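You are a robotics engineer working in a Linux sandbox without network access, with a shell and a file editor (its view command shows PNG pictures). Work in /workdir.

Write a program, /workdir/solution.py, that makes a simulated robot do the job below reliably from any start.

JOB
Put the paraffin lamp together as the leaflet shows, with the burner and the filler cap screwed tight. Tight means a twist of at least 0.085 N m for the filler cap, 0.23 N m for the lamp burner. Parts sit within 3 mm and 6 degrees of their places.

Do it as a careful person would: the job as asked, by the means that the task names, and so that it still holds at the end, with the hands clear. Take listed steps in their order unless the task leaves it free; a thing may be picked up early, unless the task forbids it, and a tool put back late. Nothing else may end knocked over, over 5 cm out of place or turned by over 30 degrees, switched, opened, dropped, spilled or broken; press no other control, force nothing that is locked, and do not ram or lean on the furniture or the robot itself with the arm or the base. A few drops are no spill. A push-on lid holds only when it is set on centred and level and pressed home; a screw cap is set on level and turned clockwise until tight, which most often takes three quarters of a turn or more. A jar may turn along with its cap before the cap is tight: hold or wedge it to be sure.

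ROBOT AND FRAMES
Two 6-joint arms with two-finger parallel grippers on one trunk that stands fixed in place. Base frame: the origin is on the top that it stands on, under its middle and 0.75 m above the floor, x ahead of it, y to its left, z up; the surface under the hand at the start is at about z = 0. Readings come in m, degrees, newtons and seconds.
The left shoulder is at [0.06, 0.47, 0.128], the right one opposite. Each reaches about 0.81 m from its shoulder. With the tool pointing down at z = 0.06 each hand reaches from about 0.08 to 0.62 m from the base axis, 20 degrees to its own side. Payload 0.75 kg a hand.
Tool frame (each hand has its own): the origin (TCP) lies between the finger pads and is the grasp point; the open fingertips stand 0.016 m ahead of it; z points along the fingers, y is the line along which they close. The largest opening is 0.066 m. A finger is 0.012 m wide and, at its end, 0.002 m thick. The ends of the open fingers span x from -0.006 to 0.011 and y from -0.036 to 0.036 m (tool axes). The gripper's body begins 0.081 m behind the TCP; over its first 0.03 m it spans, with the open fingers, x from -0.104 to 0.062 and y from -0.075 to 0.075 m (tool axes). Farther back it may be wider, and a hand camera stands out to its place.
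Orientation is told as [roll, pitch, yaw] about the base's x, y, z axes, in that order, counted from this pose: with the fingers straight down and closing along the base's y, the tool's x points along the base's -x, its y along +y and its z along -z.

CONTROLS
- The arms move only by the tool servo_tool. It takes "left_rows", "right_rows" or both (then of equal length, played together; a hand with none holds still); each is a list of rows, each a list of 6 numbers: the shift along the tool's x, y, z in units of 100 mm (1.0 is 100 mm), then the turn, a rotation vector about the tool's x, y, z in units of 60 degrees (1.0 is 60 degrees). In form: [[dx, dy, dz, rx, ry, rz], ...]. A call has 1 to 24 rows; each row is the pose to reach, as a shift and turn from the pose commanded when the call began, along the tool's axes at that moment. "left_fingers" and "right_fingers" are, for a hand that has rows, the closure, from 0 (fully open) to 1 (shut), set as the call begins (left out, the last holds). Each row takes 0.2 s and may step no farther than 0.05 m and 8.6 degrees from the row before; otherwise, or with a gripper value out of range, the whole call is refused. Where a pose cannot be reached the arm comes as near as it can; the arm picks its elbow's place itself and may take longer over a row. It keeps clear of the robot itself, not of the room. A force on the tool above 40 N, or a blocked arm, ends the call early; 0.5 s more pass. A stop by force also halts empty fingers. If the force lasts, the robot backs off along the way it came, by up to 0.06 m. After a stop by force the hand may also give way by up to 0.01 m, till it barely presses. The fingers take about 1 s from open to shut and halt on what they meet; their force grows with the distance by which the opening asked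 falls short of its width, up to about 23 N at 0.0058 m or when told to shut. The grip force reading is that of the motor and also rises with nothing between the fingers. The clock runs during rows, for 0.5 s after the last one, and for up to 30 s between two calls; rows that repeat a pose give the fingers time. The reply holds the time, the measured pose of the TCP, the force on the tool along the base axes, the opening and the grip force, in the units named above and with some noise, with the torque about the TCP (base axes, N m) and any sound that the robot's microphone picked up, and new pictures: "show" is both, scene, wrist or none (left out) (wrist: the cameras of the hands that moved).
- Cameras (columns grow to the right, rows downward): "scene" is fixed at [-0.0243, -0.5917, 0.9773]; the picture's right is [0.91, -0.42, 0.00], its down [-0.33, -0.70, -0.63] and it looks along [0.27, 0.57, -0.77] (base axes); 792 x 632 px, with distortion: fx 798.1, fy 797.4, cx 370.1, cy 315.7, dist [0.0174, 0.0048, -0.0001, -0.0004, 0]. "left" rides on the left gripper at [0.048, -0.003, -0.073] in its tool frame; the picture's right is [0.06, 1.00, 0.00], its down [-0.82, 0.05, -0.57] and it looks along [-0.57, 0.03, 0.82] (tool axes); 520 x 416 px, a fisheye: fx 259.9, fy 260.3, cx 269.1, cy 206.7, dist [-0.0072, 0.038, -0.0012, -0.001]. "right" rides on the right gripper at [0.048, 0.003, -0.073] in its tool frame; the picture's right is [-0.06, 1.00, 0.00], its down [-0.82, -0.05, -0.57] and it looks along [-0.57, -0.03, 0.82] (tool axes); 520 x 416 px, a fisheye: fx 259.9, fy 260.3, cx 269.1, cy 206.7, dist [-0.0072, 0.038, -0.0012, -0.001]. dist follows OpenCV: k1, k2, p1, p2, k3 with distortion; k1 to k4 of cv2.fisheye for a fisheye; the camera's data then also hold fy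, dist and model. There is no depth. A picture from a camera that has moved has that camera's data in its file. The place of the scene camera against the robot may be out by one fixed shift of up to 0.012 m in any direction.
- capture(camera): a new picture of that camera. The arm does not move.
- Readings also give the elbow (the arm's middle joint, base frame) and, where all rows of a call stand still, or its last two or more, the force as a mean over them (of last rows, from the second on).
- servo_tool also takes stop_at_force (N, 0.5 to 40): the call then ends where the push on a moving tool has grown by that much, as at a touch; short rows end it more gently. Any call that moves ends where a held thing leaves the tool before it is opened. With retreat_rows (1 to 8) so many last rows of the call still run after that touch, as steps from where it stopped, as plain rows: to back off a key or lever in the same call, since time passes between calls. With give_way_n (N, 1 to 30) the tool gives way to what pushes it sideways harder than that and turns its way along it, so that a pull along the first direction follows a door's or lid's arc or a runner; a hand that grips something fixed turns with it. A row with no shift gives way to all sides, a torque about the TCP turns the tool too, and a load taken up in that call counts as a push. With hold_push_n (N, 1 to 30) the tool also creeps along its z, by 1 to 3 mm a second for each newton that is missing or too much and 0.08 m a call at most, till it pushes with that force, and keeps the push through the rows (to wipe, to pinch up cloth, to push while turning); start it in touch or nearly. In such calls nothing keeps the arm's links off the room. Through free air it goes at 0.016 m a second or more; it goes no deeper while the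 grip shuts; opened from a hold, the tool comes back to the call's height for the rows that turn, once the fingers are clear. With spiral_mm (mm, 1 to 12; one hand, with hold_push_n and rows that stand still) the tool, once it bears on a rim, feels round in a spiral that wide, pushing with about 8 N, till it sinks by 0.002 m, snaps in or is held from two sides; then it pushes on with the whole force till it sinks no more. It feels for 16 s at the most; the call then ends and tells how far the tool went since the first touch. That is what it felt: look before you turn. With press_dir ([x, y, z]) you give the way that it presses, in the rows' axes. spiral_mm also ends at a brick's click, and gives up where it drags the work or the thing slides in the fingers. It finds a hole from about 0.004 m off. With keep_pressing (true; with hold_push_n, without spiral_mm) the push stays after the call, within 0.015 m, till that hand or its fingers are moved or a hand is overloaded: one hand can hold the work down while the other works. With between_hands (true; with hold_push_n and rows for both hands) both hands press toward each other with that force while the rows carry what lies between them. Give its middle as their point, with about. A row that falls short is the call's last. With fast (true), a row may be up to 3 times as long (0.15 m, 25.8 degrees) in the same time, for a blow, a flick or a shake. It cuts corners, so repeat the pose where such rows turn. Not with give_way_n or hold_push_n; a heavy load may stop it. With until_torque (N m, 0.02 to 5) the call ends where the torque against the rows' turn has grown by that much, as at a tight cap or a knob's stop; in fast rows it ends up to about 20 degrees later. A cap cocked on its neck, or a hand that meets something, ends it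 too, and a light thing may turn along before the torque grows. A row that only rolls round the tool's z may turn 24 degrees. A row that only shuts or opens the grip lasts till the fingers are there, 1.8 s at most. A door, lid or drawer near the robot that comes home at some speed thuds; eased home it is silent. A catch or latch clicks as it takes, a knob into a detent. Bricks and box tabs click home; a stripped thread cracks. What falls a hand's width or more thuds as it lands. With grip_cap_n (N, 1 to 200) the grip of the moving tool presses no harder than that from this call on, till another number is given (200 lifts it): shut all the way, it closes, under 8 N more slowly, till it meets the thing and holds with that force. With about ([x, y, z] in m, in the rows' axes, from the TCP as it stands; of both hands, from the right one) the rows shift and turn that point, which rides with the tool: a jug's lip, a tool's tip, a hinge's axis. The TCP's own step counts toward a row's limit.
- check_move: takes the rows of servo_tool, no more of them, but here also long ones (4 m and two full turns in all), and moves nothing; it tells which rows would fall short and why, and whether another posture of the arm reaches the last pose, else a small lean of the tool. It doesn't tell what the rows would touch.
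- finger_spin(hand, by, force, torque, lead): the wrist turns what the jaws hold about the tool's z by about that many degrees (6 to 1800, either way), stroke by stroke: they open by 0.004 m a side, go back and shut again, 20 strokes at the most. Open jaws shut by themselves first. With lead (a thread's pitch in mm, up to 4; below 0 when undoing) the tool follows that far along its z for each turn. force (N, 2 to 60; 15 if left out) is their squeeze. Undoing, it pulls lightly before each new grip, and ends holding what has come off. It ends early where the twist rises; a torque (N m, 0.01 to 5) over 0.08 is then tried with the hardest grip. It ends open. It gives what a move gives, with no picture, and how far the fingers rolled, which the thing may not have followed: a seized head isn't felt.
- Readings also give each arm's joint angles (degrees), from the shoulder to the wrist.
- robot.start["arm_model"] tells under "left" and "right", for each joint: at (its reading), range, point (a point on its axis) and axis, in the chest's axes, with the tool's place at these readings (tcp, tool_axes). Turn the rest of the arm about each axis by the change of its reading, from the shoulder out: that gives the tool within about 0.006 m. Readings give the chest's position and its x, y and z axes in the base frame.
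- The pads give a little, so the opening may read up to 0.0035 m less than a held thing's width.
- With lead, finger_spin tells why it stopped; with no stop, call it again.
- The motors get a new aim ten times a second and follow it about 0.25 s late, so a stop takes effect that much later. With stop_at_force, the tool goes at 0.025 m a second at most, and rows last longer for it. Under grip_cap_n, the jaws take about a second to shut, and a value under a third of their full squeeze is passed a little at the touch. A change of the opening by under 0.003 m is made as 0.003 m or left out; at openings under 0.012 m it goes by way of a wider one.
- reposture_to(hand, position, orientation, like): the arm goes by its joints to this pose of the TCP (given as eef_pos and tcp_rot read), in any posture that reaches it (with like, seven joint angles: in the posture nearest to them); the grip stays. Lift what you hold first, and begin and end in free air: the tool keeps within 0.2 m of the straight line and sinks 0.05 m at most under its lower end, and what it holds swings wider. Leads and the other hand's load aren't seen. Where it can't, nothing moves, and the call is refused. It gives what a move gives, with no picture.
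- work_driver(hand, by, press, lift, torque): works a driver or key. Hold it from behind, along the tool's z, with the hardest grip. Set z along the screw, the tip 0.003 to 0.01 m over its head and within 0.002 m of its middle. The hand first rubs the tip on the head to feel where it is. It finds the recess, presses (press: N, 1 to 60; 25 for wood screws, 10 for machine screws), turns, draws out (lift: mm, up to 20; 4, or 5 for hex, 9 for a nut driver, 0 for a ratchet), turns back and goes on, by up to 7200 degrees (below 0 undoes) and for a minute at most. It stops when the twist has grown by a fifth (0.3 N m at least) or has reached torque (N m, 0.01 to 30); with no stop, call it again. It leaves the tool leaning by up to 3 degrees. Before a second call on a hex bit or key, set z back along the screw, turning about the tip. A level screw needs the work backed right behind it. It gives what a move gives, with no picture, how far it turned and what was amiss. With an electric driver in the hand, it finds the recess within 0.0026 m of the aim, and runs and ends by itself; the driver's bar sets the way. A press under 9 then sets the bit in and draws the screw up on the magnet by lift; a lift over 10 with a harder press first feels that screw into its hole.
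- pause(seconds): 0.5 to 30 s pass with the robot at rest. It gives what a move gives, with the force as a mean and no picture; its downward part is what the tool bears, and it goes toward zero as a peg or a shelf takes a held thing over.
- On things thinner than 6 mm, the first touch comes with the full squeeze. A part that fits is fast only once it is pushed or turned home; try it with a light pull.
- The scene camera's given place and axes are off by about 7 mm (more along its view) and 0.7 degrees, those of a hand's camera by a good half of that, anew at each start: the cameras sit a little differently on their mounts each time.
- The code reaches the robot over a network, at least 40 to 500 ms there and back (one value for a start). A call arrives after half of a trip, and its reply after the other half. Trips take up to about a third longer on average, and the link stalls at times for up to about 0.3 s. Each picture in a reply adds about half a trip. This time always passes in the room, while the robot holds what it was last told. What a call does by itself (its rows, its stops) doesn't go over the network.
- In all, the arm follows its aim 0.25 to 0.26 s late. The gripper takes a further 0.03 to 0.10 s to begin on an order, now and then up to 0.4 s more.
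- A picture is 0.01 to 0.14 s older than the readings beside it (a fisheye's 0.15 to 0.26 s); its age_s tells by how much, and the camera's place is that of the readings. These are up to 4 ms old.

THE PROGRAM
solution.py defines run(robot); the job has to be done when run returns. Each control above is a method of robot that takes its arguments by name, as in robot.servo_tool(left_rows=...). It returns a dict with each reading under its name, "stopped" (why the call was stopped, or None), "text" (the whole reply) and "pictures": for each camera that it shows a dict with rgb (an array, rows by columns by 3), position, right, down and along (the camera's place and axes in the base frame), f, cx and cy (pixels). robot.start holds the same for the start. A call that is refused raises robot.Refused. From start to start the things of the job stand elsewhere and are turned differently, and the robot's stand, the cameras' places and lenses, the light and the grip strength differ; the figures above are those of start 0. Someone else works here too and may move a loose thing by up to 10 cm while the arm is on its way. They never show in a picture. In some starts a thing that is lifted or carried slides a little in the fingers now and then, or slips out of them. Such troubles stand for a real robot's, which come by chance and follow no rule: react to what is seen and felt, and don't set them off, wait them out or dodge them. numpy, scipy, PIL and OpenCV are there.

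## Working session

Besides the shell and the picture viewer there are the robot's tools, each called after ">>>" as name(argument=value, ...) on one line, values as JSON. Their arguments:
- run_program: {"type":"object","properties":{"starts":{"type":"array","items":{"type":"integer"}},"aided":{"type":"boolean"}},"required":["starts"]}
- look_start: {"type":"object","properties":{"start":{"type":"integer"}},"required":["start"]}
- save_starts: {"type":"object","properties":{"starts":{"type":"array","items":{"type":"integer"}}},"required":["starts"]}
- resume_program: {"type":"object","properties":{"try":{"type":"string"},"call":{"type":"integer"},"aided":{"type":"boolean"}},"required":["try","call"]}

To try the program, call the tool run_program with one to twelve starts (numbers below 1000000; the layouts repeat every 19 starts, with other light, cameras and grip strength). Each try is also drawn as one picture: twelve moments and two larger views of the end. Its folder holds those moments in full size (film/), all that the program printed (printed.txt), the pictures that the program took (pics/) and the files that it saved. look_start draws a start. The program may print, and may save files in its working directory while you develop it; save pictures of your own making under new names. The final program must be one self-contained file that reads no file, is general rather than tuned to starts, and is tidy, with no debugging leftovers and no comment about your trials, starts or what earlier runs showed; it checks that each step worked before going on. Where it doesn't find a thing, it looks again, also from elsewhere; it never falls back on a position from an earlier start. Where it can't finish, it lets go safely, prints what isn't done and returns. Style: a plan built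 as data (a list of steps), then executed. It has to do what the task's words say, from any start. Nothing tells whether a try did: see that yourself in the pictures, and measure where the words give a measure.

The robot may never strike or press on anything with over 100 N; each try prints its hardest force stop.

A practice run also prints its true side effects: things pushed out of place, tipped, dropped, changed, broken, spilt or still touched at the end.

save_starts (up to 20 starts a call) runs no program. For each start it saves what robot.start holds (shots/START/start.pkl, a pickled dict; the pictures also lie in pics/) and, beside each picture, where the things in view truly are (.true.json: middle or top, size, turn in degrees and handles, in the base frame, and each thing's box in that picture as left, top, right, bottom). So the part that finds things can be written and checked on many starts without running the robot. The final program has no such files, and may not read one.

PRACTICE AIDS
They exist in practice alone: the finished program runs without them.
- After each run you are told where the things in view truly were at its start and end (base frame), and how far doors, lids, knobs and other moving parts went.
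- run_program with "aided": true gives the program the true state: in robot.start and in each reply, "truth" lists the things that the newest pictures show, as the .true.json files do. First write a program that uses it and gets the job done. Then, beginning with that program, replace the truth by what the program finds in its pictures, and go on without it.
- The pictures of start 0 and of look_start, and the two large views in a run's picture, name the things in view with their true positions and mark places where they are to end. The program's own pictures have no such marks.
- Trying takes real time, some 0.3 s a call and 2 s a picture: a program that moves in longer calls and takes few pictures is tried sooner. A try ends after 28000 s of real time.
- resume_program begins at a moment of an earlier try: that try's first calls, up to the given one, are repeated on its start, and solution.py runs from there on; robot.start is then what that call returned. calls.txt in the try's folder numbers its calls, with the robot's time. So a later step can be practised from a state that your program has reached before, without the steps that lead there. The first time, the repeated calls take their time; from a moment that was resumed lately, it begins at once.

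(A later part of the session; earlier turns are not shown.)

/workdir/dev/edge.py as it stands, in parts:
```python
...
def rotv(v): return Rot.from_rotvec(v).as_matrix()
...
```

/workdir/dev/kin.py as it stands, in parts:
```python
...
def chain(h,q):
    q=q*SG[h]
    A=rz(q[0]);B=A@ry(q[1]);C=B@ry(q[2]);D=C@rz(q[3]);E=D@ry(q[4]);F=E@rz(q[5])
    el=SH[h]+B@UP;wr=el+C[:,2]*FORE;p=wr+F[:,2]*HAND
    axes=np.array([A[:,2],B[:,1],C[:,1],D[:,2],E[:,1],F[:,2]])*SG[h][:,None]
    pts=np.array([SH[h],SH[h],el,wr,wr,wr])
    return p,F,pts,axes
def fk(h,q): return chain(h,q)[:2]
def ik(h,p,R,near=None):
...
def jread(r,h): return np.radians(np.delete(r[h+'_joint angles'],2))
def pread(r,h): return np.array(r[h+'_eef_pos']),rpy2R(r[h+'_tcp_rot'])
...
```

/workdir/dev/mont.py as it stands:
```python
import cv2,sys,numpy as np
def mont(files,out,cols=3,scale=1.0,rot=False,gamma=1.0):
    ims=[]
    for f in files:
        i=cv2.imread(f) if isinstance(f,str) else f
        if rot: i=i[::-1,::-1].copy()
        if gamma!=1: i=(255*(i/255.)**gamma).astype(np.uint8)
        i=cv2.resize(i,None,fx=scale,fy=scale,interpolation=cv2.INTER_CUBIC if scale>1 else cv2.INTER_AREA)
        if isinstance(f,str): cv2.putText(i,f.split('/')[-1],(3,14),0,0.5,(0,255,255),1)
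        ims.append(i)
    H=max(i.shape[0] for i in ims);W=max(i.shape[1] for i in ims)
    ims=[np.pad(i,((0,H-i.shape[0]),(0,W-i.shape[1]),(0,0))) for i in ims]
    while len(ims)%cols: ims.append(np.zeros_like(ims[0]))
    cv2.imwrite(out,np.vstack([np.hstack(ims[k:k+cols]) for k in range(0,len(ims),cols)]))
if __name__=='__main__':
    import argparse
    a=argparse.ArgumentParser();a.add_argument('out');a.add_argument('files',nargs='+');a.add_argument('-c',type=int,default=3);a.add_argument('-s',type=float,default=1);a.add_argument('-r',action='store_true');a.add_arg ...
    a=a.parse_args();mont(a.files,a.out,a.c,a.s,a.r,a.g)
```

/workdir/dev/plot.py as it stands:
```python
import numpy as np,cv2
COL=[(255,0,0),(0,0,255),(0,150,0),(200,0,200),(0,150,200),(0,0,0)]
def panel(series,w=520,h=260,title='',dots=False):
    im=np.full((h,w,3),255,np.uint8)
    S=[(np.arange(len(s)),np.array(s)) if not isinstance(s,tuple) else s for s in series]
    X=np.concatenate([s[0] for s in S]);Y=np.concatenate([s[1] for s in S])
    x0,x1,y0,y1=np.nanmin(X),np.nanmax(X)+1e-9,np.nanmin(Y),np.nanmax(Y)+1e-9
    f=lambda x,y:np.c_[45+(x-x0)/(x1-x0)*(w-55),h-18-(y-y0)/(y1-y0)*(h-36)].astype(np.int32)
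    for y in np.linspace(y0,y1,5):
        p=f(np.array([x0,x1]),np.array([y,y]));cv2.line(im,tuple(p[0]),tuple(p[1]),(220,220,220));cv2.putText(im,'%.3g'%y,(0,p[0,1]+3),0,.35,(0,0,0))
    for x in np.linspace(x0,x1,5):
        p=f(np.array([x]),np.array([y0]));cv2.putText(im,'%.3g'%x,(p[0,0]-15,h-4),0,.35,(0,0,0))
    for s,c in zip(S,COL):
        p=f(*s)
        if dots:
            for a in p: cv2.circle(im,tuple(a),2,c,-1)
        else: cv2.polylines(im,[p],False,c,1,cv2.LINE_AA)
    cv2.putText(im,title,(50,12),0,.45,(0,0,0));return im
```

View /workdir/tmp/a.png

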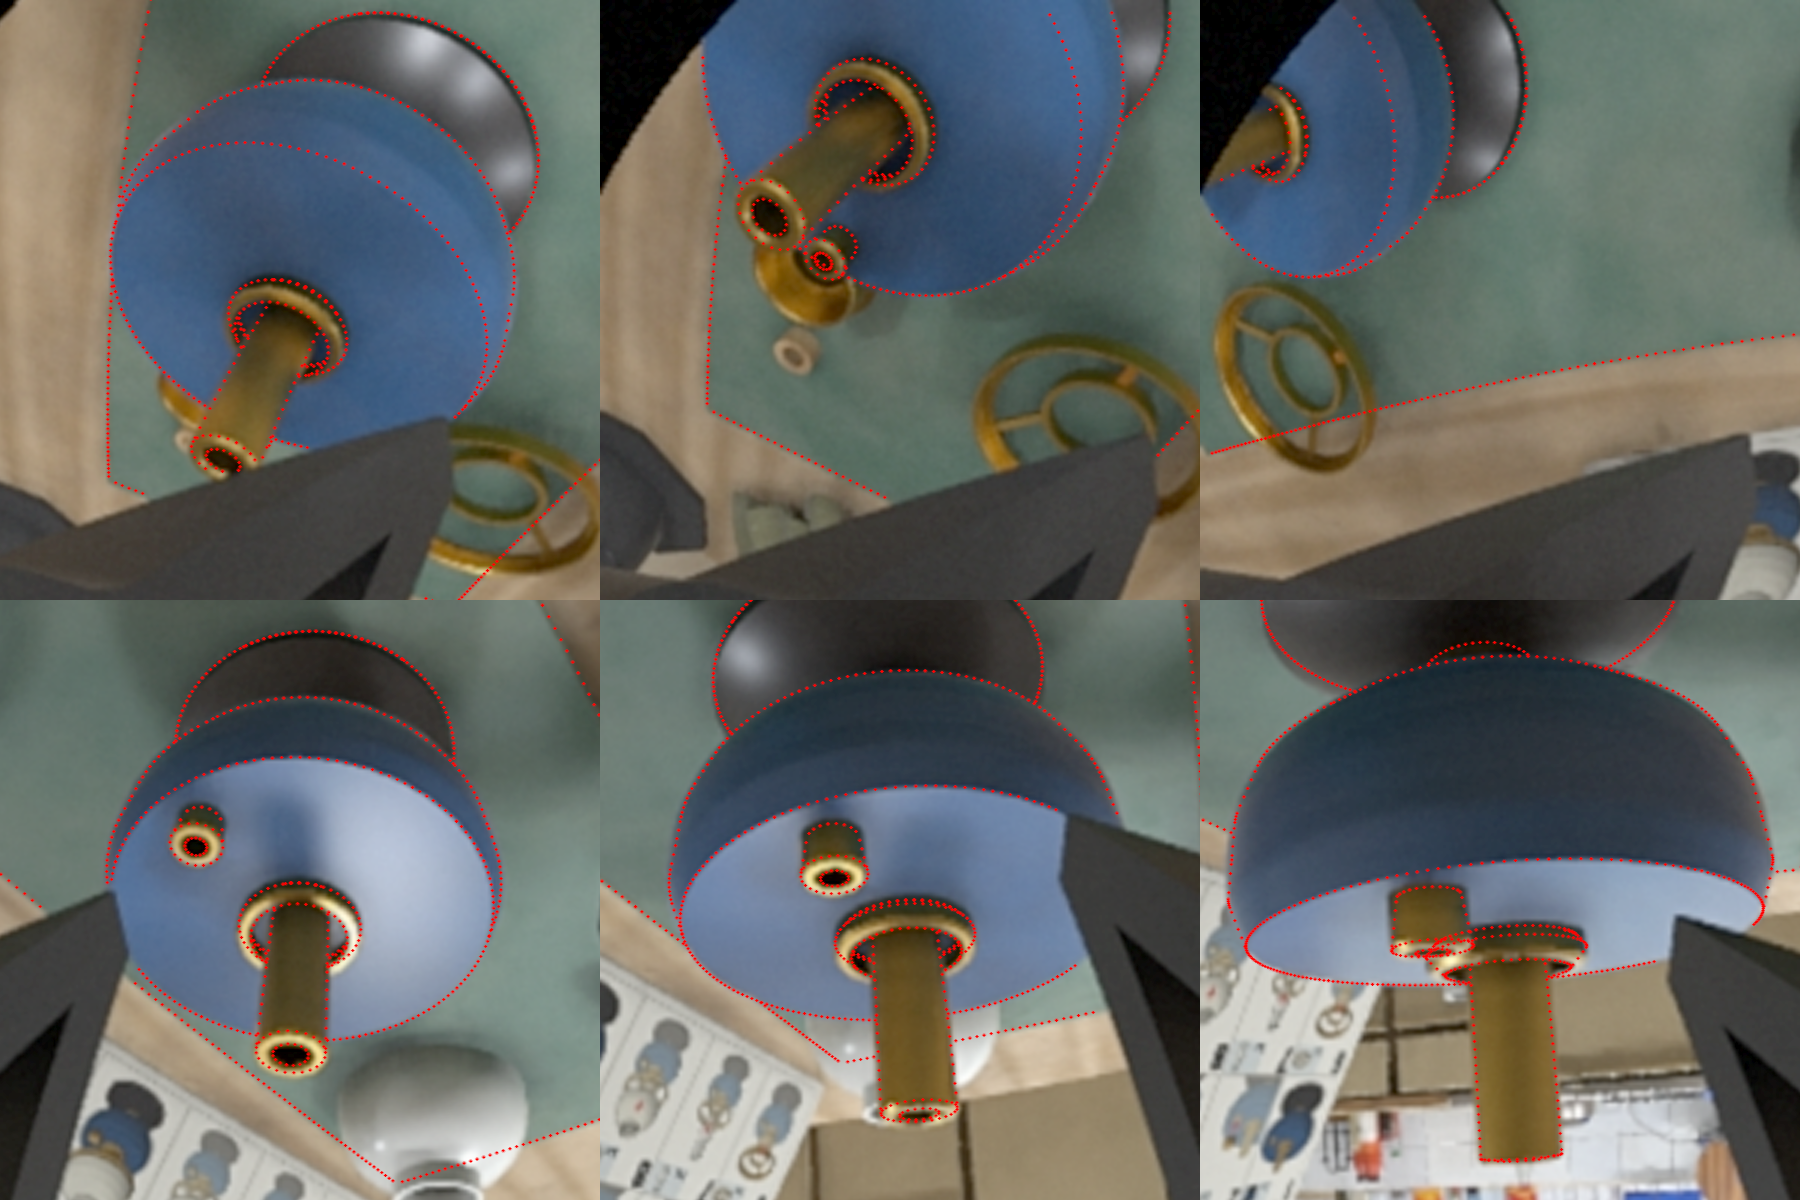

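```bash
cd /workdir; cat > dev/t7.py <<'E'
from edge import *
from scipy.optimize import least_squares
np.set_printoptions(precision=2,suppress=True,linewidth=200)
D=pickle.load(open('tmp/poses4.pkl','rb'))
log=pickle.load(open('runs/004_start0/log.pkl','rb'))
def grav(h,q):
    p,F,pts,ax=chain(h,q)
    ms=[(0.8,(pts[1]+pts[2])/2+0,1),(0.75,(pts[2]+pts[3])/2,2),(1.0,pts[3]+F[:,2]*.1,5)]
    return np.array([sum(np.cross(c-pts[j],[0,0,-9.81*m])@ax[j] for m,c,k in ms if k>=j) for j in range(6)])
for h in ['left','right']:
    d=[x for x in D if x[0]==h]
    idx=[i for i,r in enumerate(log) if h in r['pictures']]
    Q=[ik(h,*pread(log[i],h),jread(log[i],h)) for i in idx]
    dQ=[np.sign(Q[k]-jread(log[i-1],h)) for k,i in enumerate(idx)]
    Tq=np.array([grav(h,q) for q in Q])
    def res(x,use):
        out=[]
        for (_,_,p0,R0,p,R,_),q,t,s in zip(d,Q,Tq,dQ):
            a,A=fk(h,q);b,B=fk(h,q+x[:6]+use[0]*x[12:18]*t+use[1]*x[18:24]*s+use[2]*x[24:30]*np.tanh(t/.05))
            pc=b+B@(A.T@(p0-a)+x[6:9])+use[3]*x[30:33];Rc=B@rotv(x[9:12])@A.T@R0
            out.append(np.r_[(p-pc)*1e3,np.degrees(Rot.from_matrix(R@Rc.T).as_rotvec())*4])
        return np.array(out)
    for use in ([0,0,0,0],[1,0,0,0],[1,1,0,0],[1,0,1,0],[1,1,1,1]):
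        s=least_squares(lambda x:np.r_[res(x,use).ravel(),x[:6]*10,x[6:9]*200,x[9:12]*100,x[12:]*20],np.zeros(33),loss='soft_l1')
        r=res(s.x,use);r[:,3:]/=4;x=s.x
        print(h,use,'rms',np.sqrt(np.median(r**2,0))*1.48,'\n  off',np.degrees(x[:6]),'cam',x[6:9]*1e3,np.degrees(x[9:12]),'\n  comp',np.degrees(x[12:18]),'dir',np.degrees(x[18:24]),'play',np.degrees(x[24:30]),x[30:]*1e3)
    print(np.c_[r,Tq[:,1:5]])
E
time python3 dev/t7.py
```

```text
left [0, 0, 0, 0] rms [2.16 2.2  1.28 0.13 0.19 0.08] 
  off [ 0.74 -0.28  0.12 -0.18 -0.61  3.7 ] cam [-3.14 -1.22 -1.52] [-0.15 -0.02  0.03] 
  comp [0. 0. 0. 0. 0. 0.] dir [0. 0. 0. 0. 0. 0.] play [0. 0. 0. 0. 0. 0.] [0. 0. 0.]
left [1, 0, 0, 0] rms [1.55 2.78 0.87 0.17 0.19 0.08] 
  off [ 0.7  -0.76  0.55 -0.18 -0.62  3.66] cam [-3.62 -1.48 -1.55] [-0.15  0.03  0.02] 
  comp [-0.    0.08 -0.07  0.03 -0.13  0.  ] dir [0. 0. 0. 0. 0. 0.] play [0. 0. 0. 0. 0. 0.] [0. 0. 0.]
left [1, 1, 0, 0] rms [1.67 2.86 0.66 0.13 0.19 0.1 ] 
  off [ 0.7  -0.74  0.32 -0.18 -0.53  3.66] cam [-3.76 -1.36 -1.15] [-0.15  0.03  0.02] 
  comp [-0.    0.07 -0.03 -0.06 -0.23  0.  ] dir [ 0.06  0.03 -0.02 -0.03 -0.02 -0.05] play [0. 0. 0. 0. 0. 0.] [0. 0. 0.]
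left [1, 0, 1, 0] rms [1.47 2.95 0.9  0.14 0.18 0.08] 
  off [ 0.71 -0.6   0.45 -0.2  -0.6   3.67] cam [-3.63 -1.45 -1.52] [-0.15  0.01  0.02] 
  comp [ 0.    0.08 -0.07 -1.01  0.02 -0.  ] dir [-0.  0.  0. -0.  0.  0.] play [-0.   -0.15  0.11  0.17 -0.04  0.  ] [0. 0. 0.]
left [1, 1, 1, 1] rms [0.65 0.47 0.57 0.1  0.09 0.1 ] 
  off [-0.01  0.22 -0.89 -0.17 -0.3   2.93] cam [-4.46 -0.03  1.65] [-0.05  0.1  -0.02] 
  comp [ 0.   -0.    0.07 -0.61 -0.24 -0.  ] dir [ 0.04  0.06  0.03 -0.01 -0.05 -0.04] play [-0.    0.05 -0.22  0.07 -0.03 -0.  ] [-7.07 -0.86  0.78]
[[ 0.69  0.75  0.88 -0.02  0.09  0.11  4.38  4.43 -0.19  0.38]
 [-0.12 -0.29  0.35  0.18  0.04  0.04  6.73  4.04 -0.04  0.22]
 [-0.59 -0.97 -1.52  0.15 -0.23  0.08  6.35  3.85  0.07 -0.19]
 [ 0.52  0.04  0.55 -0.01  0.15 -0.14  0.37  3.99 -0.05  0.15]
 [ 0.02 -0.02 -0.08 -0.03 -0.01  0.08  6.1   4.02  0.02  0.04]
 [-0.2  -0.28  0.06 -0.07 -0.17  0.02  2.11  4.14  0.02  0.11]
 [ 0.11  0.43 -0.68  0.07  0.01 -0.05  2.16  4.42  0.19  0.39]
 [ 0.57  0.4  -5.42 -0.09 -0.14 -0.07  1.8   4.32  0.16  0.39]
 [ 1.23  0.31  1.42  0.11  0.09  0.06  6.04  4.36 -0.12  0.35]
 [ 0.19  0.2  -0.2   0.05  0.05  0.07  2.52  4.08 -0.    0.04]
 [-0.25 -0.05  0.12  0.19  0.06 -0.04  1.57  3.67  0.03 -0.14]
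 [ 0.68  0.32  0.33  0.09  0.05 -0.06  6.11  4.1  -0.01  0.17]
 [-0.52 -0.62  0.93 -0.03 -0.18 -0.16  4.27  4.    0.    0.13]
 [-0.81 -0.53 -0.1   0.3   0.05 -0.12  5.69  4.05  0.04  0.07]
 [ 0.15 -0.11 -0.38 -0.04 -0.01 -0.05  1.81  4.    0.01 -0.03]
 [ 0.32 -0.37 -0.08 -0.07 -0.01 -0.06  2.78  4.19  0.01  0.15]
 [-0.04 -0.    0.47 -0.05 -0.07  0.03  3.8   3.87 -0.   -0.18]
 [-0.72  0.8  -0.39 -0.07 -0.12  0.05  3.27  3.81  0.   -0.04]
 [-0.93 -0.52  0.17  0.17 -0.06  0.15  5.1   4.42  0.14  0.38]
 [ 0.21 -0.1   0.81 -0.05  0.04 -0.08  7.05  4.06 -0.03  0.07]
 [-1.02 -0.23 -0.19 -0.02 -0.03  0.06  0.67  4.02 -0.08  0.22]
 [ 0.35  1.08 -2.91 -0.18 -0.25 -0.02  3.25  4.36  0.11  0.31]]
right [0, 0, 0, 0] rms [0.75 0.49 0.69 0.22 0.13 0.11] 
  off [ 0.22  0.33 -0.46 -0.51  0.39  2.29] cam [ 1.    0.24 -5.91] [ 0.27  0.01 -0.01] 
  comp [0. 0. 0. 0. 0. 0.] dir [0. 0. 0. 0. 0. 0.] play [0. 0. 0. 0. 0. 0.] [0. 0. 0.]
right [1, 0, 0, 0] rms [0.63 0.56 0.64 0.21 0.13 0.13] 
  off [ 0.22  0.52  0.52 -0.52  0.38  2.3 ] cam [ 1.2   0.23 -5.79] [ 0.26 -0.03 -0.01] 
  comp [-0.   -0.02 -0.25  0.22  0.32  0.  ] dir [0. 0. 0. 0. 0. 0.] play [0. 0. 0. 0. 0. 0.] [0. 0. 0.]
right [1, 1, 0, 0] rms [0.62 0.58 0.53 0.21 0.09 0.11] 
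  off [ 0.21  0.41  0.7  -0.51  0.38  2.28] cam [ 1.15  0.26 -5.73] [ 0.26 -0.01 -0.01] 
  comp [ 0.   -0.   -0.29  0.13  0.26  0.  ] dir [ 0.02 -0.05 -0.    0.01 -0.03  0.05] play [0. 0. 0. 0. 0. 0.] [0. 0. 0.]
right [1, 0, 1, 0] rms [0.58 0.6  0.64 0.21 0.13 0.13] 
  off [ 0.22  0.41  0.42 -0.52  0.38  2.3 ] cam [ 1.19  0.23 -5.8 ] [ 0.26 -0.04 -0.01] 
  comp [-0.   -0.02 -0.25  0.73  0.27 -0.  ] dir [ 0.  0. -0.  0.  0.  0.] play [ 0.    0.1   0.1  -0.07  0.03  0.  ] [0. 0. 0.]
right [1, 1, 1, 1] rms [0.74 0.6  0.44 0.15 0.11 0.07] 
  off [ 0.04  0.36  0.66 -0.52  0.15  2.11] cam [ 1.47  0.26 -2.86] [ 0.2  -0.14  0.  ] 
  comp [ 0.   -0.01 -0.23  0.98  0.23  0.  ] dir [ 0.02 -0.05 -0.01  0.01 -0.03  0.05] play [-0.    0.09  0.17 -0.09 -0.01 -0.  ] [-1.47  0.29  4.77]
[[-0.43  0.19  0.05 -0.17 -0.01 -0.05  7.34  4.26  0.07  0.27]
 [-1.38  0.28 -0.73  0.1  -0.2  -0.04  4.35  4.23  0.01  0.18]
 [-0.19 -0.21 -0.32  0.07 -0.02 -0.1   4.94  4.48 -0.07  0.44]
 [ 0.82 -0.1  -0.97  0.21  0.    0.15  5.2   4.31 -0.07  0.27]
 [ 0.22  0.23  0.98 -0.17  0.07  0.07  7.44  3.9   0.01 -0.  ]
 [-5.81  0.67 -0.89 -0.06 -0.52  0.06  2.16  3.84  0.01 -0.02]
 [ 0.06  0.36 -0.07 -0.06 -0.02  0.05  6.8   4.01  0.02  0.03]
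 [-2.12  1.34  1.21 -0.16 -0.15 -0.15  2.34  3.96 -0.02  0.08]
 [-0.08 -1.27  0.28 -0.14  0.06  0.03  5.48  4.33  0.13  0.33]
 [ 0.01  1.59  0.48  0.05 -0.01 -0.04  6.06  4.1   0.03  0.08]
 [-0.17  0.04 -0.12  0.03 -0.1   0.06  6.18  4.17  0.1   0.19]
 [-0.85  1.75 -6.42 -0.15 -0.73  0.11  5.77  3.85  0.03 -0.13]
 [ 4.83 -4.95 -3.53  1.24  0.38  0.33  4.92  4.28  0.1   0.31]
 [ 0.73  0.04 -0.06  0.07  0.09 -0.01  6.7   4.46  0.03  0.43]
 [-0.3  -1.27  0.05 -0.19 -0.02  0.14  6.76  4.32  0.18  0.43]
 [-2.15 -0.69 -0.16  0.28 -0.39  0.02  3.03  4.34 -0.07  0.31]
 [ 0.49  0.28  0.23  0.05  0.06 -0.03  7.11  4.47 -0.16  0.42]
 [ 0.   -1.72 -0.15  0.33 -0.07  0.05  4.    4.44 -0.04  0.4 ]
 [-0.52  2.76  0.06 -0.23 -0.13 -0.04  3.75  3.74 -0.02 -0.22]
 [-0.29 -0.73  0.01 -0.06 -0.08  0.03  6.15  4.23  0.09  0.25]
 [ 0.4   0.19  0.1  -0.04  0.02  0.01  6.45  4.35  0.01  0.3 ]
 [ 0.5   0.36  0.95 -0.03  0.12  0.01  6.72  4.31 -0.1   0.42]
 [ 0.66 -0.83  0.3   0.08  0.04 -0.2   6.4   4.46 -0.04  0.47]
 [ 1.81 -0.41  0.94 -0.18  0.32 -0.04  5.94  4.3  -0.09  0.58]
 [ 2.39 -0.01  0.49  0.03  0.06  0.29  5.8   3.96 -0.18 -0.53]]
real	0m17.739s
user	0m17.675s
sys	0m0.085s
```

```bash
cd /workdir; cat > dev/t8.py <<'E'
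from edge import *
from plot import *
from mont import mont
from scipy.optimize import least_squares
np.set_printoptions(precision=2,suppress=True,linewidth=200)
log=pickle.load(open('runs/004_start0/log.pkl','rb'))
st=pickle.load(open('shots/0/start.pkl','rb'))
def grav(h,q):
    p,F,pts,ax=chain(h,q)
    ms=[(0.8,(pts[1]+pts[2])/2+0,1),(0.75,(pts[2]+pts[3])/2,2),(1.0,pts[3]+F[:,2]*.1,5)]
    return np.array([sum(np.cross(c-pts[j],[0,0,-9.81*m])@ax[j] for m,c,k in ms if k>=j) for j in range(6)])
P=[]
for h in ['left','right']:
    L=[r for r in log if r['cmd'][0]==h]
    M=np.array([ik(h,*pread(r,h),jread(r,h)) for r in L]);Tq=[]
    for r,q in zip(L,M):
        p,F,pts,ax=chain(h,q);f=np.array(r[h+'_ft_force']);m=np.array(r[h+'_moment'])
        Tq.append([(np.cross(p-pts[j],f)+m)@ax[j] for j in range(6)])
    Tq=np.array(Tq);G=np.array([grav(h,q) for q in M]);p0=pread(st,h)[0]
    def err(x):
        C=np.array([ik(h,p0+x[:3]+rotv(x[3:6])@(r['cmd'][1]-p0),rotv(x[3:6])@r['cmd'][2],q) for r,q in zip(L,M)])
        return np.degrees(M-C)
    def res(x): return (err(x)-Tq*x[6:12]-G*np.r_[0,x[12],x[13],0,x[14],0]).ravel()
    s=least_squares(res,np.zeros(15),loss='soft_l1',f_scale=.1);x=s.x
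    print(h,x[:3]*1e3,np.degrees(x[3:6]),'deg/Nm',x[6:12],'grav',x[12:],res(x).reshape(-1,6).std(0))
    E=err(x);dq=np.degrees(np.diff(M,axis=0));
    for j in range(6):
        big=np.abs(dq[:,j])>3;up=big&(dq[:,j]>0);dn=big&(dq[:,j]<0);sm=(np.abs(dq[:,j])>.12)&(np.abs(dq[:,j])<1)
        P.append(panel([(G[1:,j][m] if j in(1,2,4) else np.where(m)[0],E[1:,j][m]) for m in (up,dn,sm&(dq[:,j]>0),sm&(dq[:,j]<0))],title=f'{h} j{j}',dots=True))
mont(P,'tmp/a.png',3)
E
time python3 dev/t8.py
```

```text
left [-1.05  0.51  3.  ] [-0.4  -0.58 -0.02] deg/Nm [ 0.38 -0.3   0.14  0.02 -0.1   3.84] grav [0.2  0.05 1.2 ] [0.14 0.59 0.24 0.12 0.25 0.18]
right [-0.08  0.61  3.  ] [ 0.1  -0.8   0.05] deg/Nm [ 0.43 -0.3   0.18 -0.05 -0.09  4.11] grav [0.1  0.16 0.47] [0.13 0.71 0.19 0.14 0.2  0.21]
real	0m6.428s
user	0m9.607s
sys	0m0.154s
```

View /workdir/tmp/a.png

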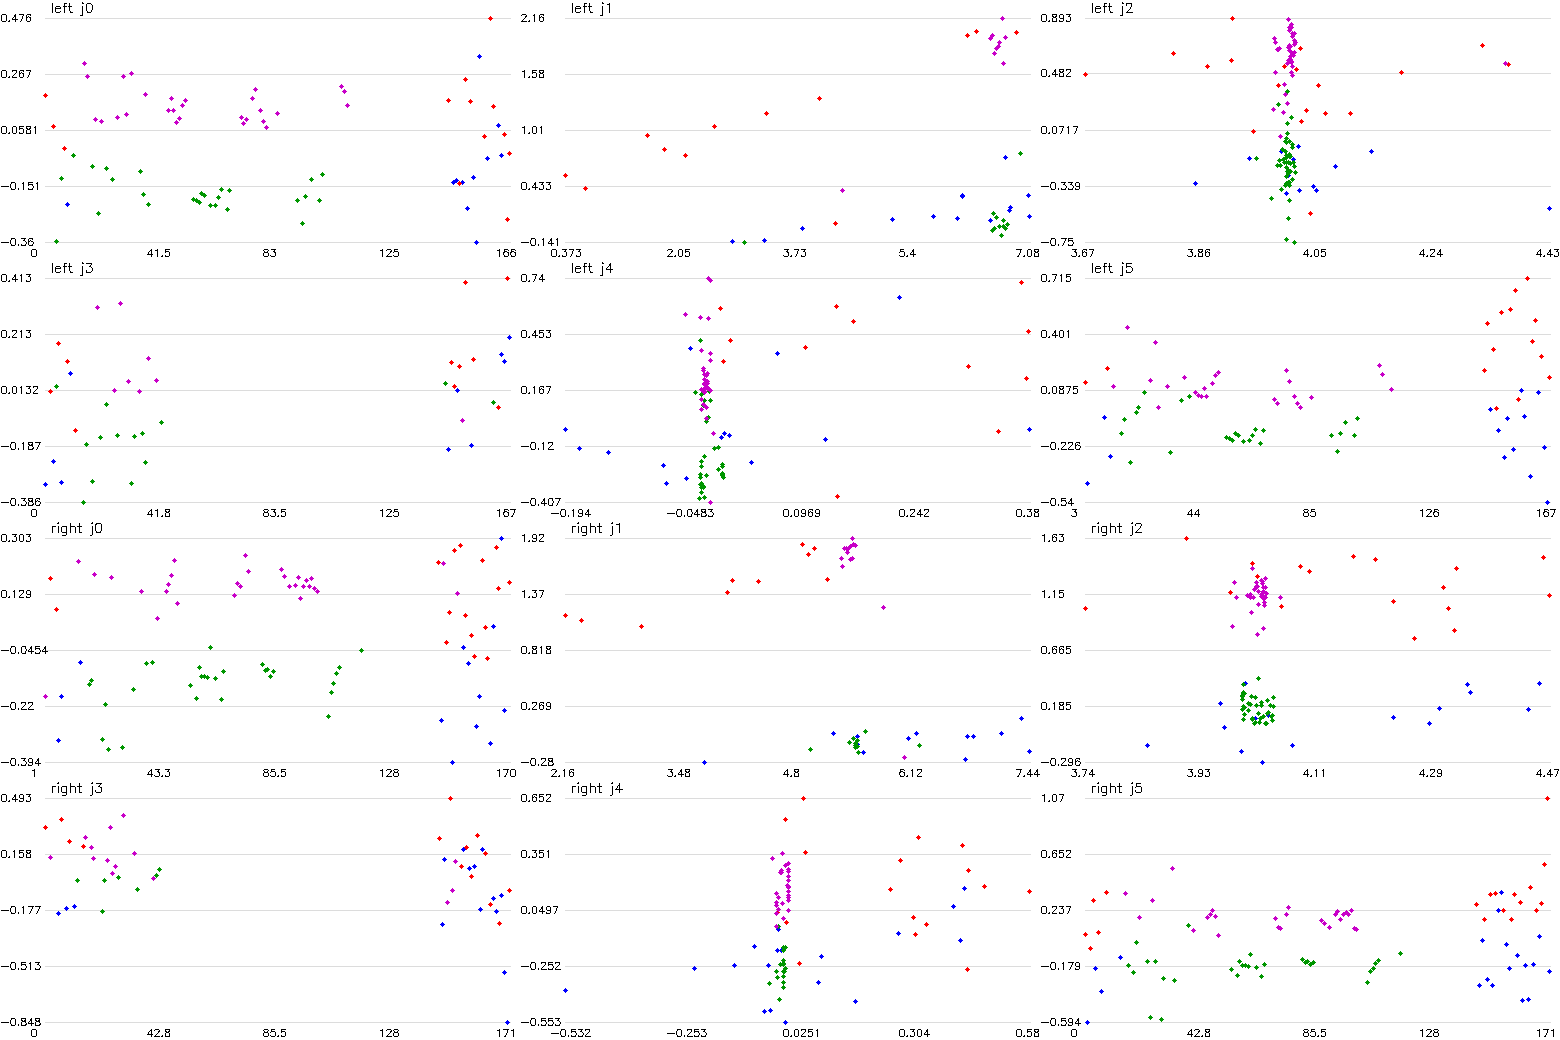

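```bash
cd /workdir; mkdir -p src; cat > src/10_geom.py <<'E'
import numpy as np
import cv2
from scipy import ndimage as ndi
from scipy.spatial.transform import Rotation

MM = 1e-3
DEG = np.pi / 180
EX, EY, EZ = np.eye(3)
DOWN = np.diag([-1.0, 1.0, -1.0])


# ---------------------------------------------------------------- geometry

def norm(v):
    return np.linalg.norm(v, axis=-1)


def unit(v):
    v = np.asarray(v, float)
    return v / (norm(v)[..., None] + 1e-12)


def wrap(a):
    return (a + np.pi) % (2 * np.pi) - np.pi


def rx(a):
    c, s = np.cos(a), np.sin(a)
    return np.array([[1, 0, 0], [0, c, -s], [0, s, c]])


def ry(a):
    c, s = np.cos(a), np.sin(a)
    return np.array([[c, 0, s], [0, 1, 0], [-s, 0, c]])


def rz(a):
    c, s = np.cos(a), np.sin(a)
    return np.array([[c, -s, 0], [s, c, 0], [0, 0, 1]])


def exp(v):
    return cv2.Rodrigues(np.array(v, float))[0]


def log(R):
    return Rotation.from_matrix(R).as_rotvec()


def swing(a, b):
    """The least rotation that turns direction a into direction b."""
    a, b = unit(a), unit(b)
    axis = np.cross(a, b)
    if norm(axis) < 1e-9:
        axis = np.cross(a, EX if abs(a[0]) < 0.9 else EY) * 1e-9
    return exp(unit(axis * 1e6) * np.arctan2(norm(axis), a @ b))


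def angle(a, b):
    return np.arccos(np.clip(unit(a) @ unit(b), -1, 1))


class Pose:
    """A rigid transform: position p and axes R."""

    def __init__(self, p=(0, 0, 0), R=None):
        self.p = np.array(p, float)
        self.R = np.eye(3) if R is None else np.array(R, float)

    def __mul__(self, other):
        return Pose(self.p + self.R @ other.p, self.R @ other.R)

    def __call__(self, points):
        return np.asarray(points, float) @ self.R.T + self.p

    @property
    def z(self):
        return self.R[:, 2]

    def inv(self):
        return Pose(-self.R.T @ self.p, self.R.T)

    def local(self, points):
        return (np.asarray(points, float) - self.p) @ self.R

    def shifted(self, d):
        return Pose(self.p + d, self.R)

    def nudged(self, d):
        """Shifted by d[:3] and turned about its origin by d[3:], in the outer axes."""
        return Pose(self.p + d[:3], exp(d[3:]) @ self.R)

    def to(self, other):
        return np.r_[other.p - self.p, log(other.R @ self.R.T)]


def tool_axes(heading, lean=0.0, spin=0.0):
    """Fingers leaning from straight down toward a heading, then rolled about themselves."""
    return rz(heading) @ ry(-lean) @ DOWN @ rz(spin)
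E
cat > src/20_kin.py <<'E'


# ---------------------------------------------------------------- arm kinematics

UPPER_ARM = np.array([0.05955, 0.0, 0.3])
FOREARM, HAND = 0.3, 0.1997
LOW = np.array([-175, -104, 2, -175, -105, -175]) * DEG
HIGH = np.array([175, 70, 178, 175, 126, 175]) * DEG


class Kinematics:
    """One arm as it is read, and as it truly stands once its errors are estimated.

    The errors are: 6 joint offsets, the base's shift (3) and tilt (2), the camera's
    shift (3) and turn (3) on its mount, 4 sags under gravity and 3 link lengths.
    """

    SPREAD = np.r_[np.array([2, 1.5, 1.5, 2, 2, 3.5]) * DEG, 8 * MM, 8 * MM, 4 * MM,
                   0.3 * DEG, 0.3 * DEG, [3 * MM] * 3, [0.4 * DEG] * 3,
                   np.array([0.1, 0.15, 0.4, 0.4]) * DEG, [0.7 * MM] * 3]

    def __init__(self, shoulder, signs, mount):
        self.shoulder, self.signs, self.mount = shoulder, signs, mount
        self.errors = np.zeros(len(self.SPREAD))

    def chain(self, q, errors=None):
        """The tool's pose, and a point on and the direction of each joint's axis."""
        q = q * self.signs
        base, upper, fore, A = self.shoulder, UPPER_ARM, FOREARM, rz(q[0])
        if errors is not None:
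            base = base + errors[6:9]
            upper = upper + [errors[21], 0, errors[22]]
            fore = fore + errors[23]
            A = rx(errors[9]) @ ry(errors[10]) @ A
        B = A @ ry(q[1])
        C = B @ ry(q[2])
        D = C @ rz(q[3])
        E = D @ ry(q[4])
        elbow = base + B @ upper
        wrist = elbow + C[:, 2] * fore
        axes = np.array([A[:, 2], B[:, 1], C[:, 1], D[:, 2], E[:, 1], E[:, 2]])
        return (Pose(wrist + E[:, 2] * HAND, E @ rz(q[5])),
                np.array([base, base, elbow, wrist, wrist, wrist]), axes * self.signs[:, None])

    def read(self, q):
        return self.chain(q)[0]

    def gravity(self, q):
        """Rough torque of the arm's weight on each joint."""
        tool, at, axes = self.chain(q)
        torque = np.zeros(6)
        for mass, centre, last in ((0.8, (at[1] + at[2]) / 2, 2), (0.75, (at[2] + at[3]) / 2, 3),
                                   (1.0, (at[3] + tool.p) / 2, 6)):
            arm = centre - at[:last]
            torque[:last] += 9.81 * mass * (arm[:, 0] * axes[:last, 1] - arm[:, 1] * axes[:last, 0])
        return torque

    def true_chain(self, q):
        e = self.errors
        return self.chain(q + e[:6] + np.r_[0, e[17:21], 0] * self.gravity(q), e)

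    def tool(self, q):
        return self.true_chain(q)[0]

    def camera_mount(self):
        return self.mount.nudged(self.errors[11:17])

    def camera(self, q):
        """The camera's true pose and how it moves with each error."""
        tool, at, axes = self.true_chain(q)
        cam = tool * self.camera_mount()
        J = np.zeros((6, len(self.errors)))
        J[:3, :6], J[3:, :6] = np.cross(axes, cam.p - at).T, axes.T
        J[:3, 6:9] = np.eye(3)
        J[:3, 9:11], J[3:, 9:11] = np.cross([EX, EY], cam.p - at[0]).T, np.eye(3)[:, :2]
        J[:3, 11:14] = J[3:, 14:17] = tool.R
        J[:, 17:21] = J[:, 1:5] * self.gravity(q)[1:5]
        link = rz(q[0] * self.signs[0]) @ ry(q[1])
        J[:3, 21:24] = np.c_[link[:, 0], link[:, 2], unit(at[3] - at[2])]
        return cam, J

    def solve_read(self, pose, near):
        """Joint readings at which the tool reads as this pose, or None."""
        w = pose.p - pose.z * HAND - self.shoulder
        reach, upper = np.hypot(w[0], w[1]), norm(UPPER_ARM)
        c = (w @ w - upper ** 2 - FOREARM ** 2) / (2 * upper * FOREARM)
        if abs(c) >= 1:
            return None
        bend, crank = np.arccos(c), np.arctan2(UPPER_ARM[0], UPPER_ARM[2])
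        q0 = np.arctan2(w[1], w[0])
        q1 = np.arctan2(reach, w[2]) - crank - np.arctan2(FOREARM * np.sin(bend), upper + FOREARM * c)
        M = (rz(q0) @ ry(q1 + bend + crank)).T @ pose.R
        q3, q4, q5 = (np.arctan2(M[1, 2], M[0, 2]), np.arccos(np.clip(M[2, 2], -1, 1)),
                      np.arctan2(M[2, 1], -M[2, 0]))
        both = np.array([[q0, q1, bend + crank, q3, q4, q5],
                         [q0, q1, bend + crank, wrap(q3 + np.pi), -q4, wrap(q5 + np.pi)]]) * self.signs
        return both[np.argmin(np.abs(both - near)[:, 3:5].sum(1))]

    def solve(self, pose, near, margin=2.5 * DEG):
        """Joint readings that truly put the tool at this pose, or None beyond the limits."""
        q = self.solve_read(pose, near)
        for _ in range(3):
            if q is None:
                return None
            q = self.solve_read(pose * self.tool(q).inv() * self.read(q), q)
        if q is None or np.any(q < LOW + margin) or np.any(q > HIGH - margin):
            return None
        return q

    def calibrate(self, sights):
        """Fit the errors to (joints, camera pose seen, its information matrix) triples."""
        for _ in range(2):
            H = np.diag(self.SPREAD ** -2.0)
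            g = -H @ self.errors
            for q, seen, info in sights:
                cam, J = self.camera(q)
                miss = cam.to(seen)
                W = info / (1 + miss @ info @ miss / 20 * (len(sights) > 4))
                H += J.T @ W @ J
                g += J.T @ W @ miss
            self.errors = self.errors + np.linalg.solve(H, g)
        self.cover = np.linalg.inv(H)
E
cat > dev/x_arm.py <<'E'
import pickle,time
def read_pose(r,h):
    return Pose(r[h+'_eef_pos'],Rotation.from_euler('xyz',r[h+'_tcp_rot'],degrees=True).as_matrix()@DOWN)
def pic_pose(p):
    u,_,v=np.linalg.svd(np.array([p['right'],p['down'],p['along']]).T);return Pose(p['position'],u@v)
def make_kin(start,h):
    m=start['arm_model'][h]
    sg=np.array([-1,1,1,-1,1,-1.]) if m['axis'][0][2]<0 else np.ones(6)
    return Kinematics(np.array(m['point'][1])+[0,0,.128],sg,read_pose(start,h).inv()*pic_pose(start['pictures'][h]))
def joints(k,r,h):
    q=np.delete(r[h+'_joint angles'],2)*DEG;f=k.solve_read(read_pose(r,h),q)
    return f if f is not None and np.abs(f-q).max()<.4*DEG else q
LOG=[]
class Arm:
    def __init__(s,robot,h):
        s.robot=robot;s.h=h;s.r=robot.start;s.kin=make_kin(s.r,h);s.q=joints(s.kin,s.r,h)
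        s.cmd=read_pose(s.r,h);s.qc=s.q.copy();s.bias=np.zeros(6);s.dir=np.zeros(6)
    def pose(s): return s.kin.tool(s.q)
    def band(s,q):
        G=s.kin.gravity(q)
        return np.array([0,.15+.13*G[1],.4,0,.6*G[4],0])*DEG,np.array([.16,.25+.1*abs(G[1]),.45,.12,.22,.17])*DEG
    def sync(s):
        T=read_pose(s.r,s.h);rp=[float(x) for x in s.r[s.h+'_tcp_rot']]
        r=s.robot.reposture_to(hand=s.h,position=[float(x) for x in T.p],orientation=rp,like=s.r[s.h+'_joint angles']);s.cmd=T;s.qc=s.q.copy();s.take(r)
    def take(s,r):
        s.r=r;s.q=joints(s.kin,r,s.h);r['cmd']=(s.h,s.qc.copy(),s.q.copy());LOG.append(r)
    def send(s,QC,**k):
        P=[s.kin.read(q) for q in QC];I=s.cmd.inv()
        rows=[[float(x) for x in np.r_[(I*p).p*10,log((I*p).R)/DEG/60]] for p in P]
        if 'fingers' in k: k[s.h+'_fingers']=k.pop('fingers')
        r=s.robot.servo_tool(**{s.h+'_rows':rows},**k);s.cmd=P[-1];s.qc=QC[-1]
        if r['stopped'] or 'out of reach' in r['text']:
            print('!!',r['stopped'],[l for l in r['text'].split('\n') if 'reach' in l]);s.cmd=read_pose(r,s.h);s.qc=joints(s.kin,r,s.h)
        s.take(r);return r
    def follow(s,Q,hold=1,learn=True,**k):
        QC=[];prev=s.q.copy();q0=s.q.copy()
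        for q in Q:
            m=np.abs(q-prev)>.04*DEG;s.dir[m]=np.sign(q-prev)[m];prev=np.where(m,q,prev)
            b,d=s.band(q);QC.append(q-b-s.bias+d*s.dir)
        QC+=[QC[-1]]*hold
        while len(QC)>24: s.send(QC[:20]);QC=QC[20:]
        r=s.send(QC,**k);r['goal']=Q[-1];r['dir']=s.dir.copy();r['bias']=s.bias.copy()
        if learn and not r['stopped']:
            moved=(s.q-q0)*s.dir>.12*DEG
            s.bias+=np.where(moved,.6,.25)*np.clip(s.q-Q[-1],-.5*DEG,.5*DEG)
        return r
    def line(s,T,v=.03,w=6,**k):
        A=s.pose();d=A.to(T);n=int(max(1,np.ceil(norm(d[:3])/v),np.ceil(norm(d[3:])/DEG/w)));Q=[];q=s.q
        ts=list(np.arange(1,n+1)/n)
        if n>1 and v>.01: ts=ts[:-1]+[1-.35/n,1-.1/n,1]
        for t in ts:
            q=s.kin.solve(A.nudged(d*t),q)
            if q is None: print('infeasible',s.h,T.p);return None
            Q.append(q)
        return s.follow(Q,**k)
    def settle(s,T,tol=.5*MM,n=3):
        e=[]
        for _ in range(n):
            e.append(norm(s.pose().p-T.p))
            if e[-1]<tol: break
            s.line(T)
        print('settle',np.round(np.array(e+[norm(s.pose().p-T.p)])*1e3,1))
    def grip(s,f,n=5,**k): return s.send([s.qc]*n,fingers=f,**k)
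    def shot(s,tag):
        r=s.robot.capture(camera=s.h);r['tag']=tag;r['shot']={a.h:(a.q.copy(),a.r[a.h+'_opening']) for a in ARMS};LOG.append(r);return r
ARMS=[]
E
cat > dev/t9.py <<'E'
exec(open('src/10_geom.py').read()+open('src/20_kin.py').read()+open('dev/x_arm.py').read())
np.set_printoptions(precision=2,suppress=True,linewidth=200)
D=pickle.load(open('tmp/poses4.pkl','rb'));log4=[r for r in pickle.load(open('runs/004_start0/log.pkl','rb')) if r['pictures']]
st=pickle.load(open('shots/0/start.pkl','rb'));out={}
for h in ['left','right']:
    k=make_kin(st,h);S=[(joints(k,r,h),Pose(d[4],d[5]),np.diag(np.r_[[(.7*MM)**-2]*3,[(.15*DEG)**-2]*3])) for d,r in zip(D,log4) if d[0]==h]
    for _ in range(10): k.calibrate(S)
    r=np.array([k.camera(q)[0].to(p) for q,p,_ in S])/np.r_[[MM]*3,[DEG]*3]
    print(h,np.median(abs(r),0)*1.48,k.errors/k.SPREAD,np.sqrt(np.diag(k.cover))/k.SPREAD,sep='\n');out[h]=[float('%.5g'%x) for x in k.errors]
open('dev/x_cal0.py','w').write('CAL0=%r\n'%out)
E
python3 dev/t9.py
```

```text
left
[0.77 0.44 0.47 0.05 0.14 0.08]
[ 0.    0.12 -0.47  0.02 -0.23  0.83 -0.65  0.11  0.19  0.3  -0.85 -1.07 -0.21  0.56 -0.22  0.36 -0.07  0.06  0.31 -0.06 -0.11  0.25  0.9   1.2 ]
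[0.03 0.13 0.34 0.04 0.11 0.11 0.07 0.07 0.35 0.29 0.28 0.09 0.13 0.28 0.13 0.15 0.99 0.14 0.67 0.75 0.47 0.98 0.69 0.76]
right
[0.67 0.61 0.64 0.1  0.12 0.11]
[ 0.02  0.36  0.06 -0.16  0.11  0.61 -0.1  -0.13  0.71  0.49 -1.32  0.2   0.58 -1.25  0.54 -0.11  0.   -0.13 -0.33  0.55  0.41  0.1   0.37  0.63]
[0.04 0.16 0.3  0.04 0.04 0.12 0.09 0.09 0.28 0.38 0.29 0.1  0.15 0.24 0.14 0.16 0.99 0.19 0.67 0.74 0.39 0.99 0.82 0.72]
```

```bash
cd /workdir; cat > dev/x1.py <<'E'
def look_pose(A,target,head,pitch,dist,up=10):
    d=rz(head*DEG)@ry(pitch*DEG)@EX
    R=tool_axes(head*DEG,(55-pitch+up)*DEG)
    m=A.kin.camera_mount();return Pose(np.array(target)-d*dist-R@m.p,R)
def run(robot):
    L=Arm(robot,'left');R=Arm(robot,'right');ARMS.extend([L,R])
    for A in ARMS:
        A.kin.errors=np.array(CAL0[A.h]);t=A.r['clock'];A.sync();print(A.r['text'],A.r['clock']-t)
    tr={t['name']:t for t in robot.start['truth']}
    D=np.array([.43,.13,.24])
    try:
        L.line(Pose([.3,.25,.27],tool_axes(-40*DEG,10*DEG)));L.line(Pose(D,tool_axes(-45*DEG,10*DEG)))
        R.line(Pose([.38,-.15,.24],tool_axes(50*DEG,40*DEG)))
        R.line(look_pose(R,D+[0,0,.02],65,0,.15))
        for sp in (0,-20,-65,-110,70):
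            L.line(Pose(D,tool_axes(-45*DEG,10*DEG,sp*DEG)));R.shot('empty')
        L.line(Pose(D,tool_axes(-45*DEG,10*DEG,-20*DEG)))
        for f in (0,.2,.4,.6,.8,1):
            r=L.grip(f);print(f,r['left_opening'],r['left_gripper_force']);L.shot('own%g'%f)
        R.shot('shut');L.grip(0)
        def show(A,B,name,dz,dist,cap,spin=0,off=(0,0),low=.02,leans=(10,50,85),open_=0):
            t=tr[name];top=np.array(t['centre'][:2]+[t['foot_top_z'][1]])+[off[0],off[1],0]
            az=np.arctan2(*(top-A.kin.shoulder)[1::-1]);G=Pose(top-[0,0,dz],tool_axes(az,0,spin*DEG))
            hi=Pose([top[0],top[1],.21],G.R)
            if A.line(hi,fingers=open_) is None: A.line(Pose(hi.p,tool_axes(az,20*DEG,spin*DEG)),fingers=open_)
            P=G.shifted([0,0,dz+.025]);A.line(P);A.settle(P);A.shot(name+' above')
            A.line(G,v=.008,learn=False);A.settle(G);A.shot(name+' around')
            r=A.grip(1,8,grip_cap_n=cap);print(name,'open',r[A.h+'_opening'],'F',r[A.h+'_gripper_force']);A.shot(name+' gripped')
            A.line(G.shifted([0,0,.03]),v=.01)
            if A.line(hi) is None: A.line(Pose(hi.p,tool_axes(az,20*DEG,spin*DEG)))
            s=1 if A is L else -1
            DD=D if A is L else np.array([.43,-.05,.24])
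            A.line(Pose((hi.p+DD)/2*[1,1,0]+[0,0,.28],tool_axes(az,20*DEG,spin*DEG)))
            for lean in leans:
                T=Pose(DD+[0,0,.03*(lean>20)],tool_axes(-s*(45 if lean<20 else 80)*DEG,lean*DEG,spin*DEG))
                B.line(look_pose(B,T.p+T.z*low,s*70,0 if lean<20 else -8,dist))
                if A.line(T): B.shot(name+' shown');print('  open',A.r[A.h+'_opening'])
            A.shot(name+' own')
            B.line(B.pose().shifted([0,-s*.06,0]))
            A.line(Pose((hi.p+DD)/2*[1,1,0]+[0,0,.28],tool_axes(az,20*DEG,spin*DEG)))
            if A.line(hi) is None: A.line(Pose(hi.p,tool_axes(az,20*DEG,spin*DEG)))
            A.line(G.shifted([0,0,.015]));A.line(G.shifted([0,0,.001]),v=.005,learn=False);A.grip(0);A.line(G.shifted([0,0,.04]),v=.01)
            if A.line(hi) is None: A.line(Pose(hi.p,tool_axes(az,20*DEG,spin*DEG)))
        R.line(R.pose().shifted([0,-.06,0]))
        L.line(Pose([.3,.3,.27],tool_axes(-30*DEG,10*DEG)))
        show(L,R,'filler cap',-.004,.115,12,low=.01)
        show(L,R,'round wick',.002,.125,8,low=.03)
        show(L,R,'lamp chimney',.010,.17,12,low=.06)
        show(L,R,'opal lamp shade',-.004,.19,23,low=.04,leans=(10,40))
        L.line(Pose([.38,.25,.27],tool_axes(-50*DEG,40*DEG)))
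        R.line(Pose([.36,-.2,.25],tool_axes(50*DEG,20*DEG)))
        show(R,L,'flame spreader',-.004,.115,12,low=.02)
        show(R,L,'lamp burner',-.006,.13,20,low=.03)
        R.line(Pose([.36,-.2,.2],tool_axes(50*DEG,20*DEG)))
        c=np.array([.426,-.089,.03])
        for head,pitch,dist in ((50,80,.16),(50,50,.17),(60,30,.19),(30,30,.19),(80,45,.17)):
            if R.line(look_pose(R,c,head,pitch,dist,0)): R.shot('ring')
    finally:
        pickle.dump(LOG,open('log.pkl','wb'))
E
cat src/10_geom.py src/20_kin.py dev/x_arm.py dev/x_cal0.py dev/x1.py > solution.py
```

```text
(no output)
```

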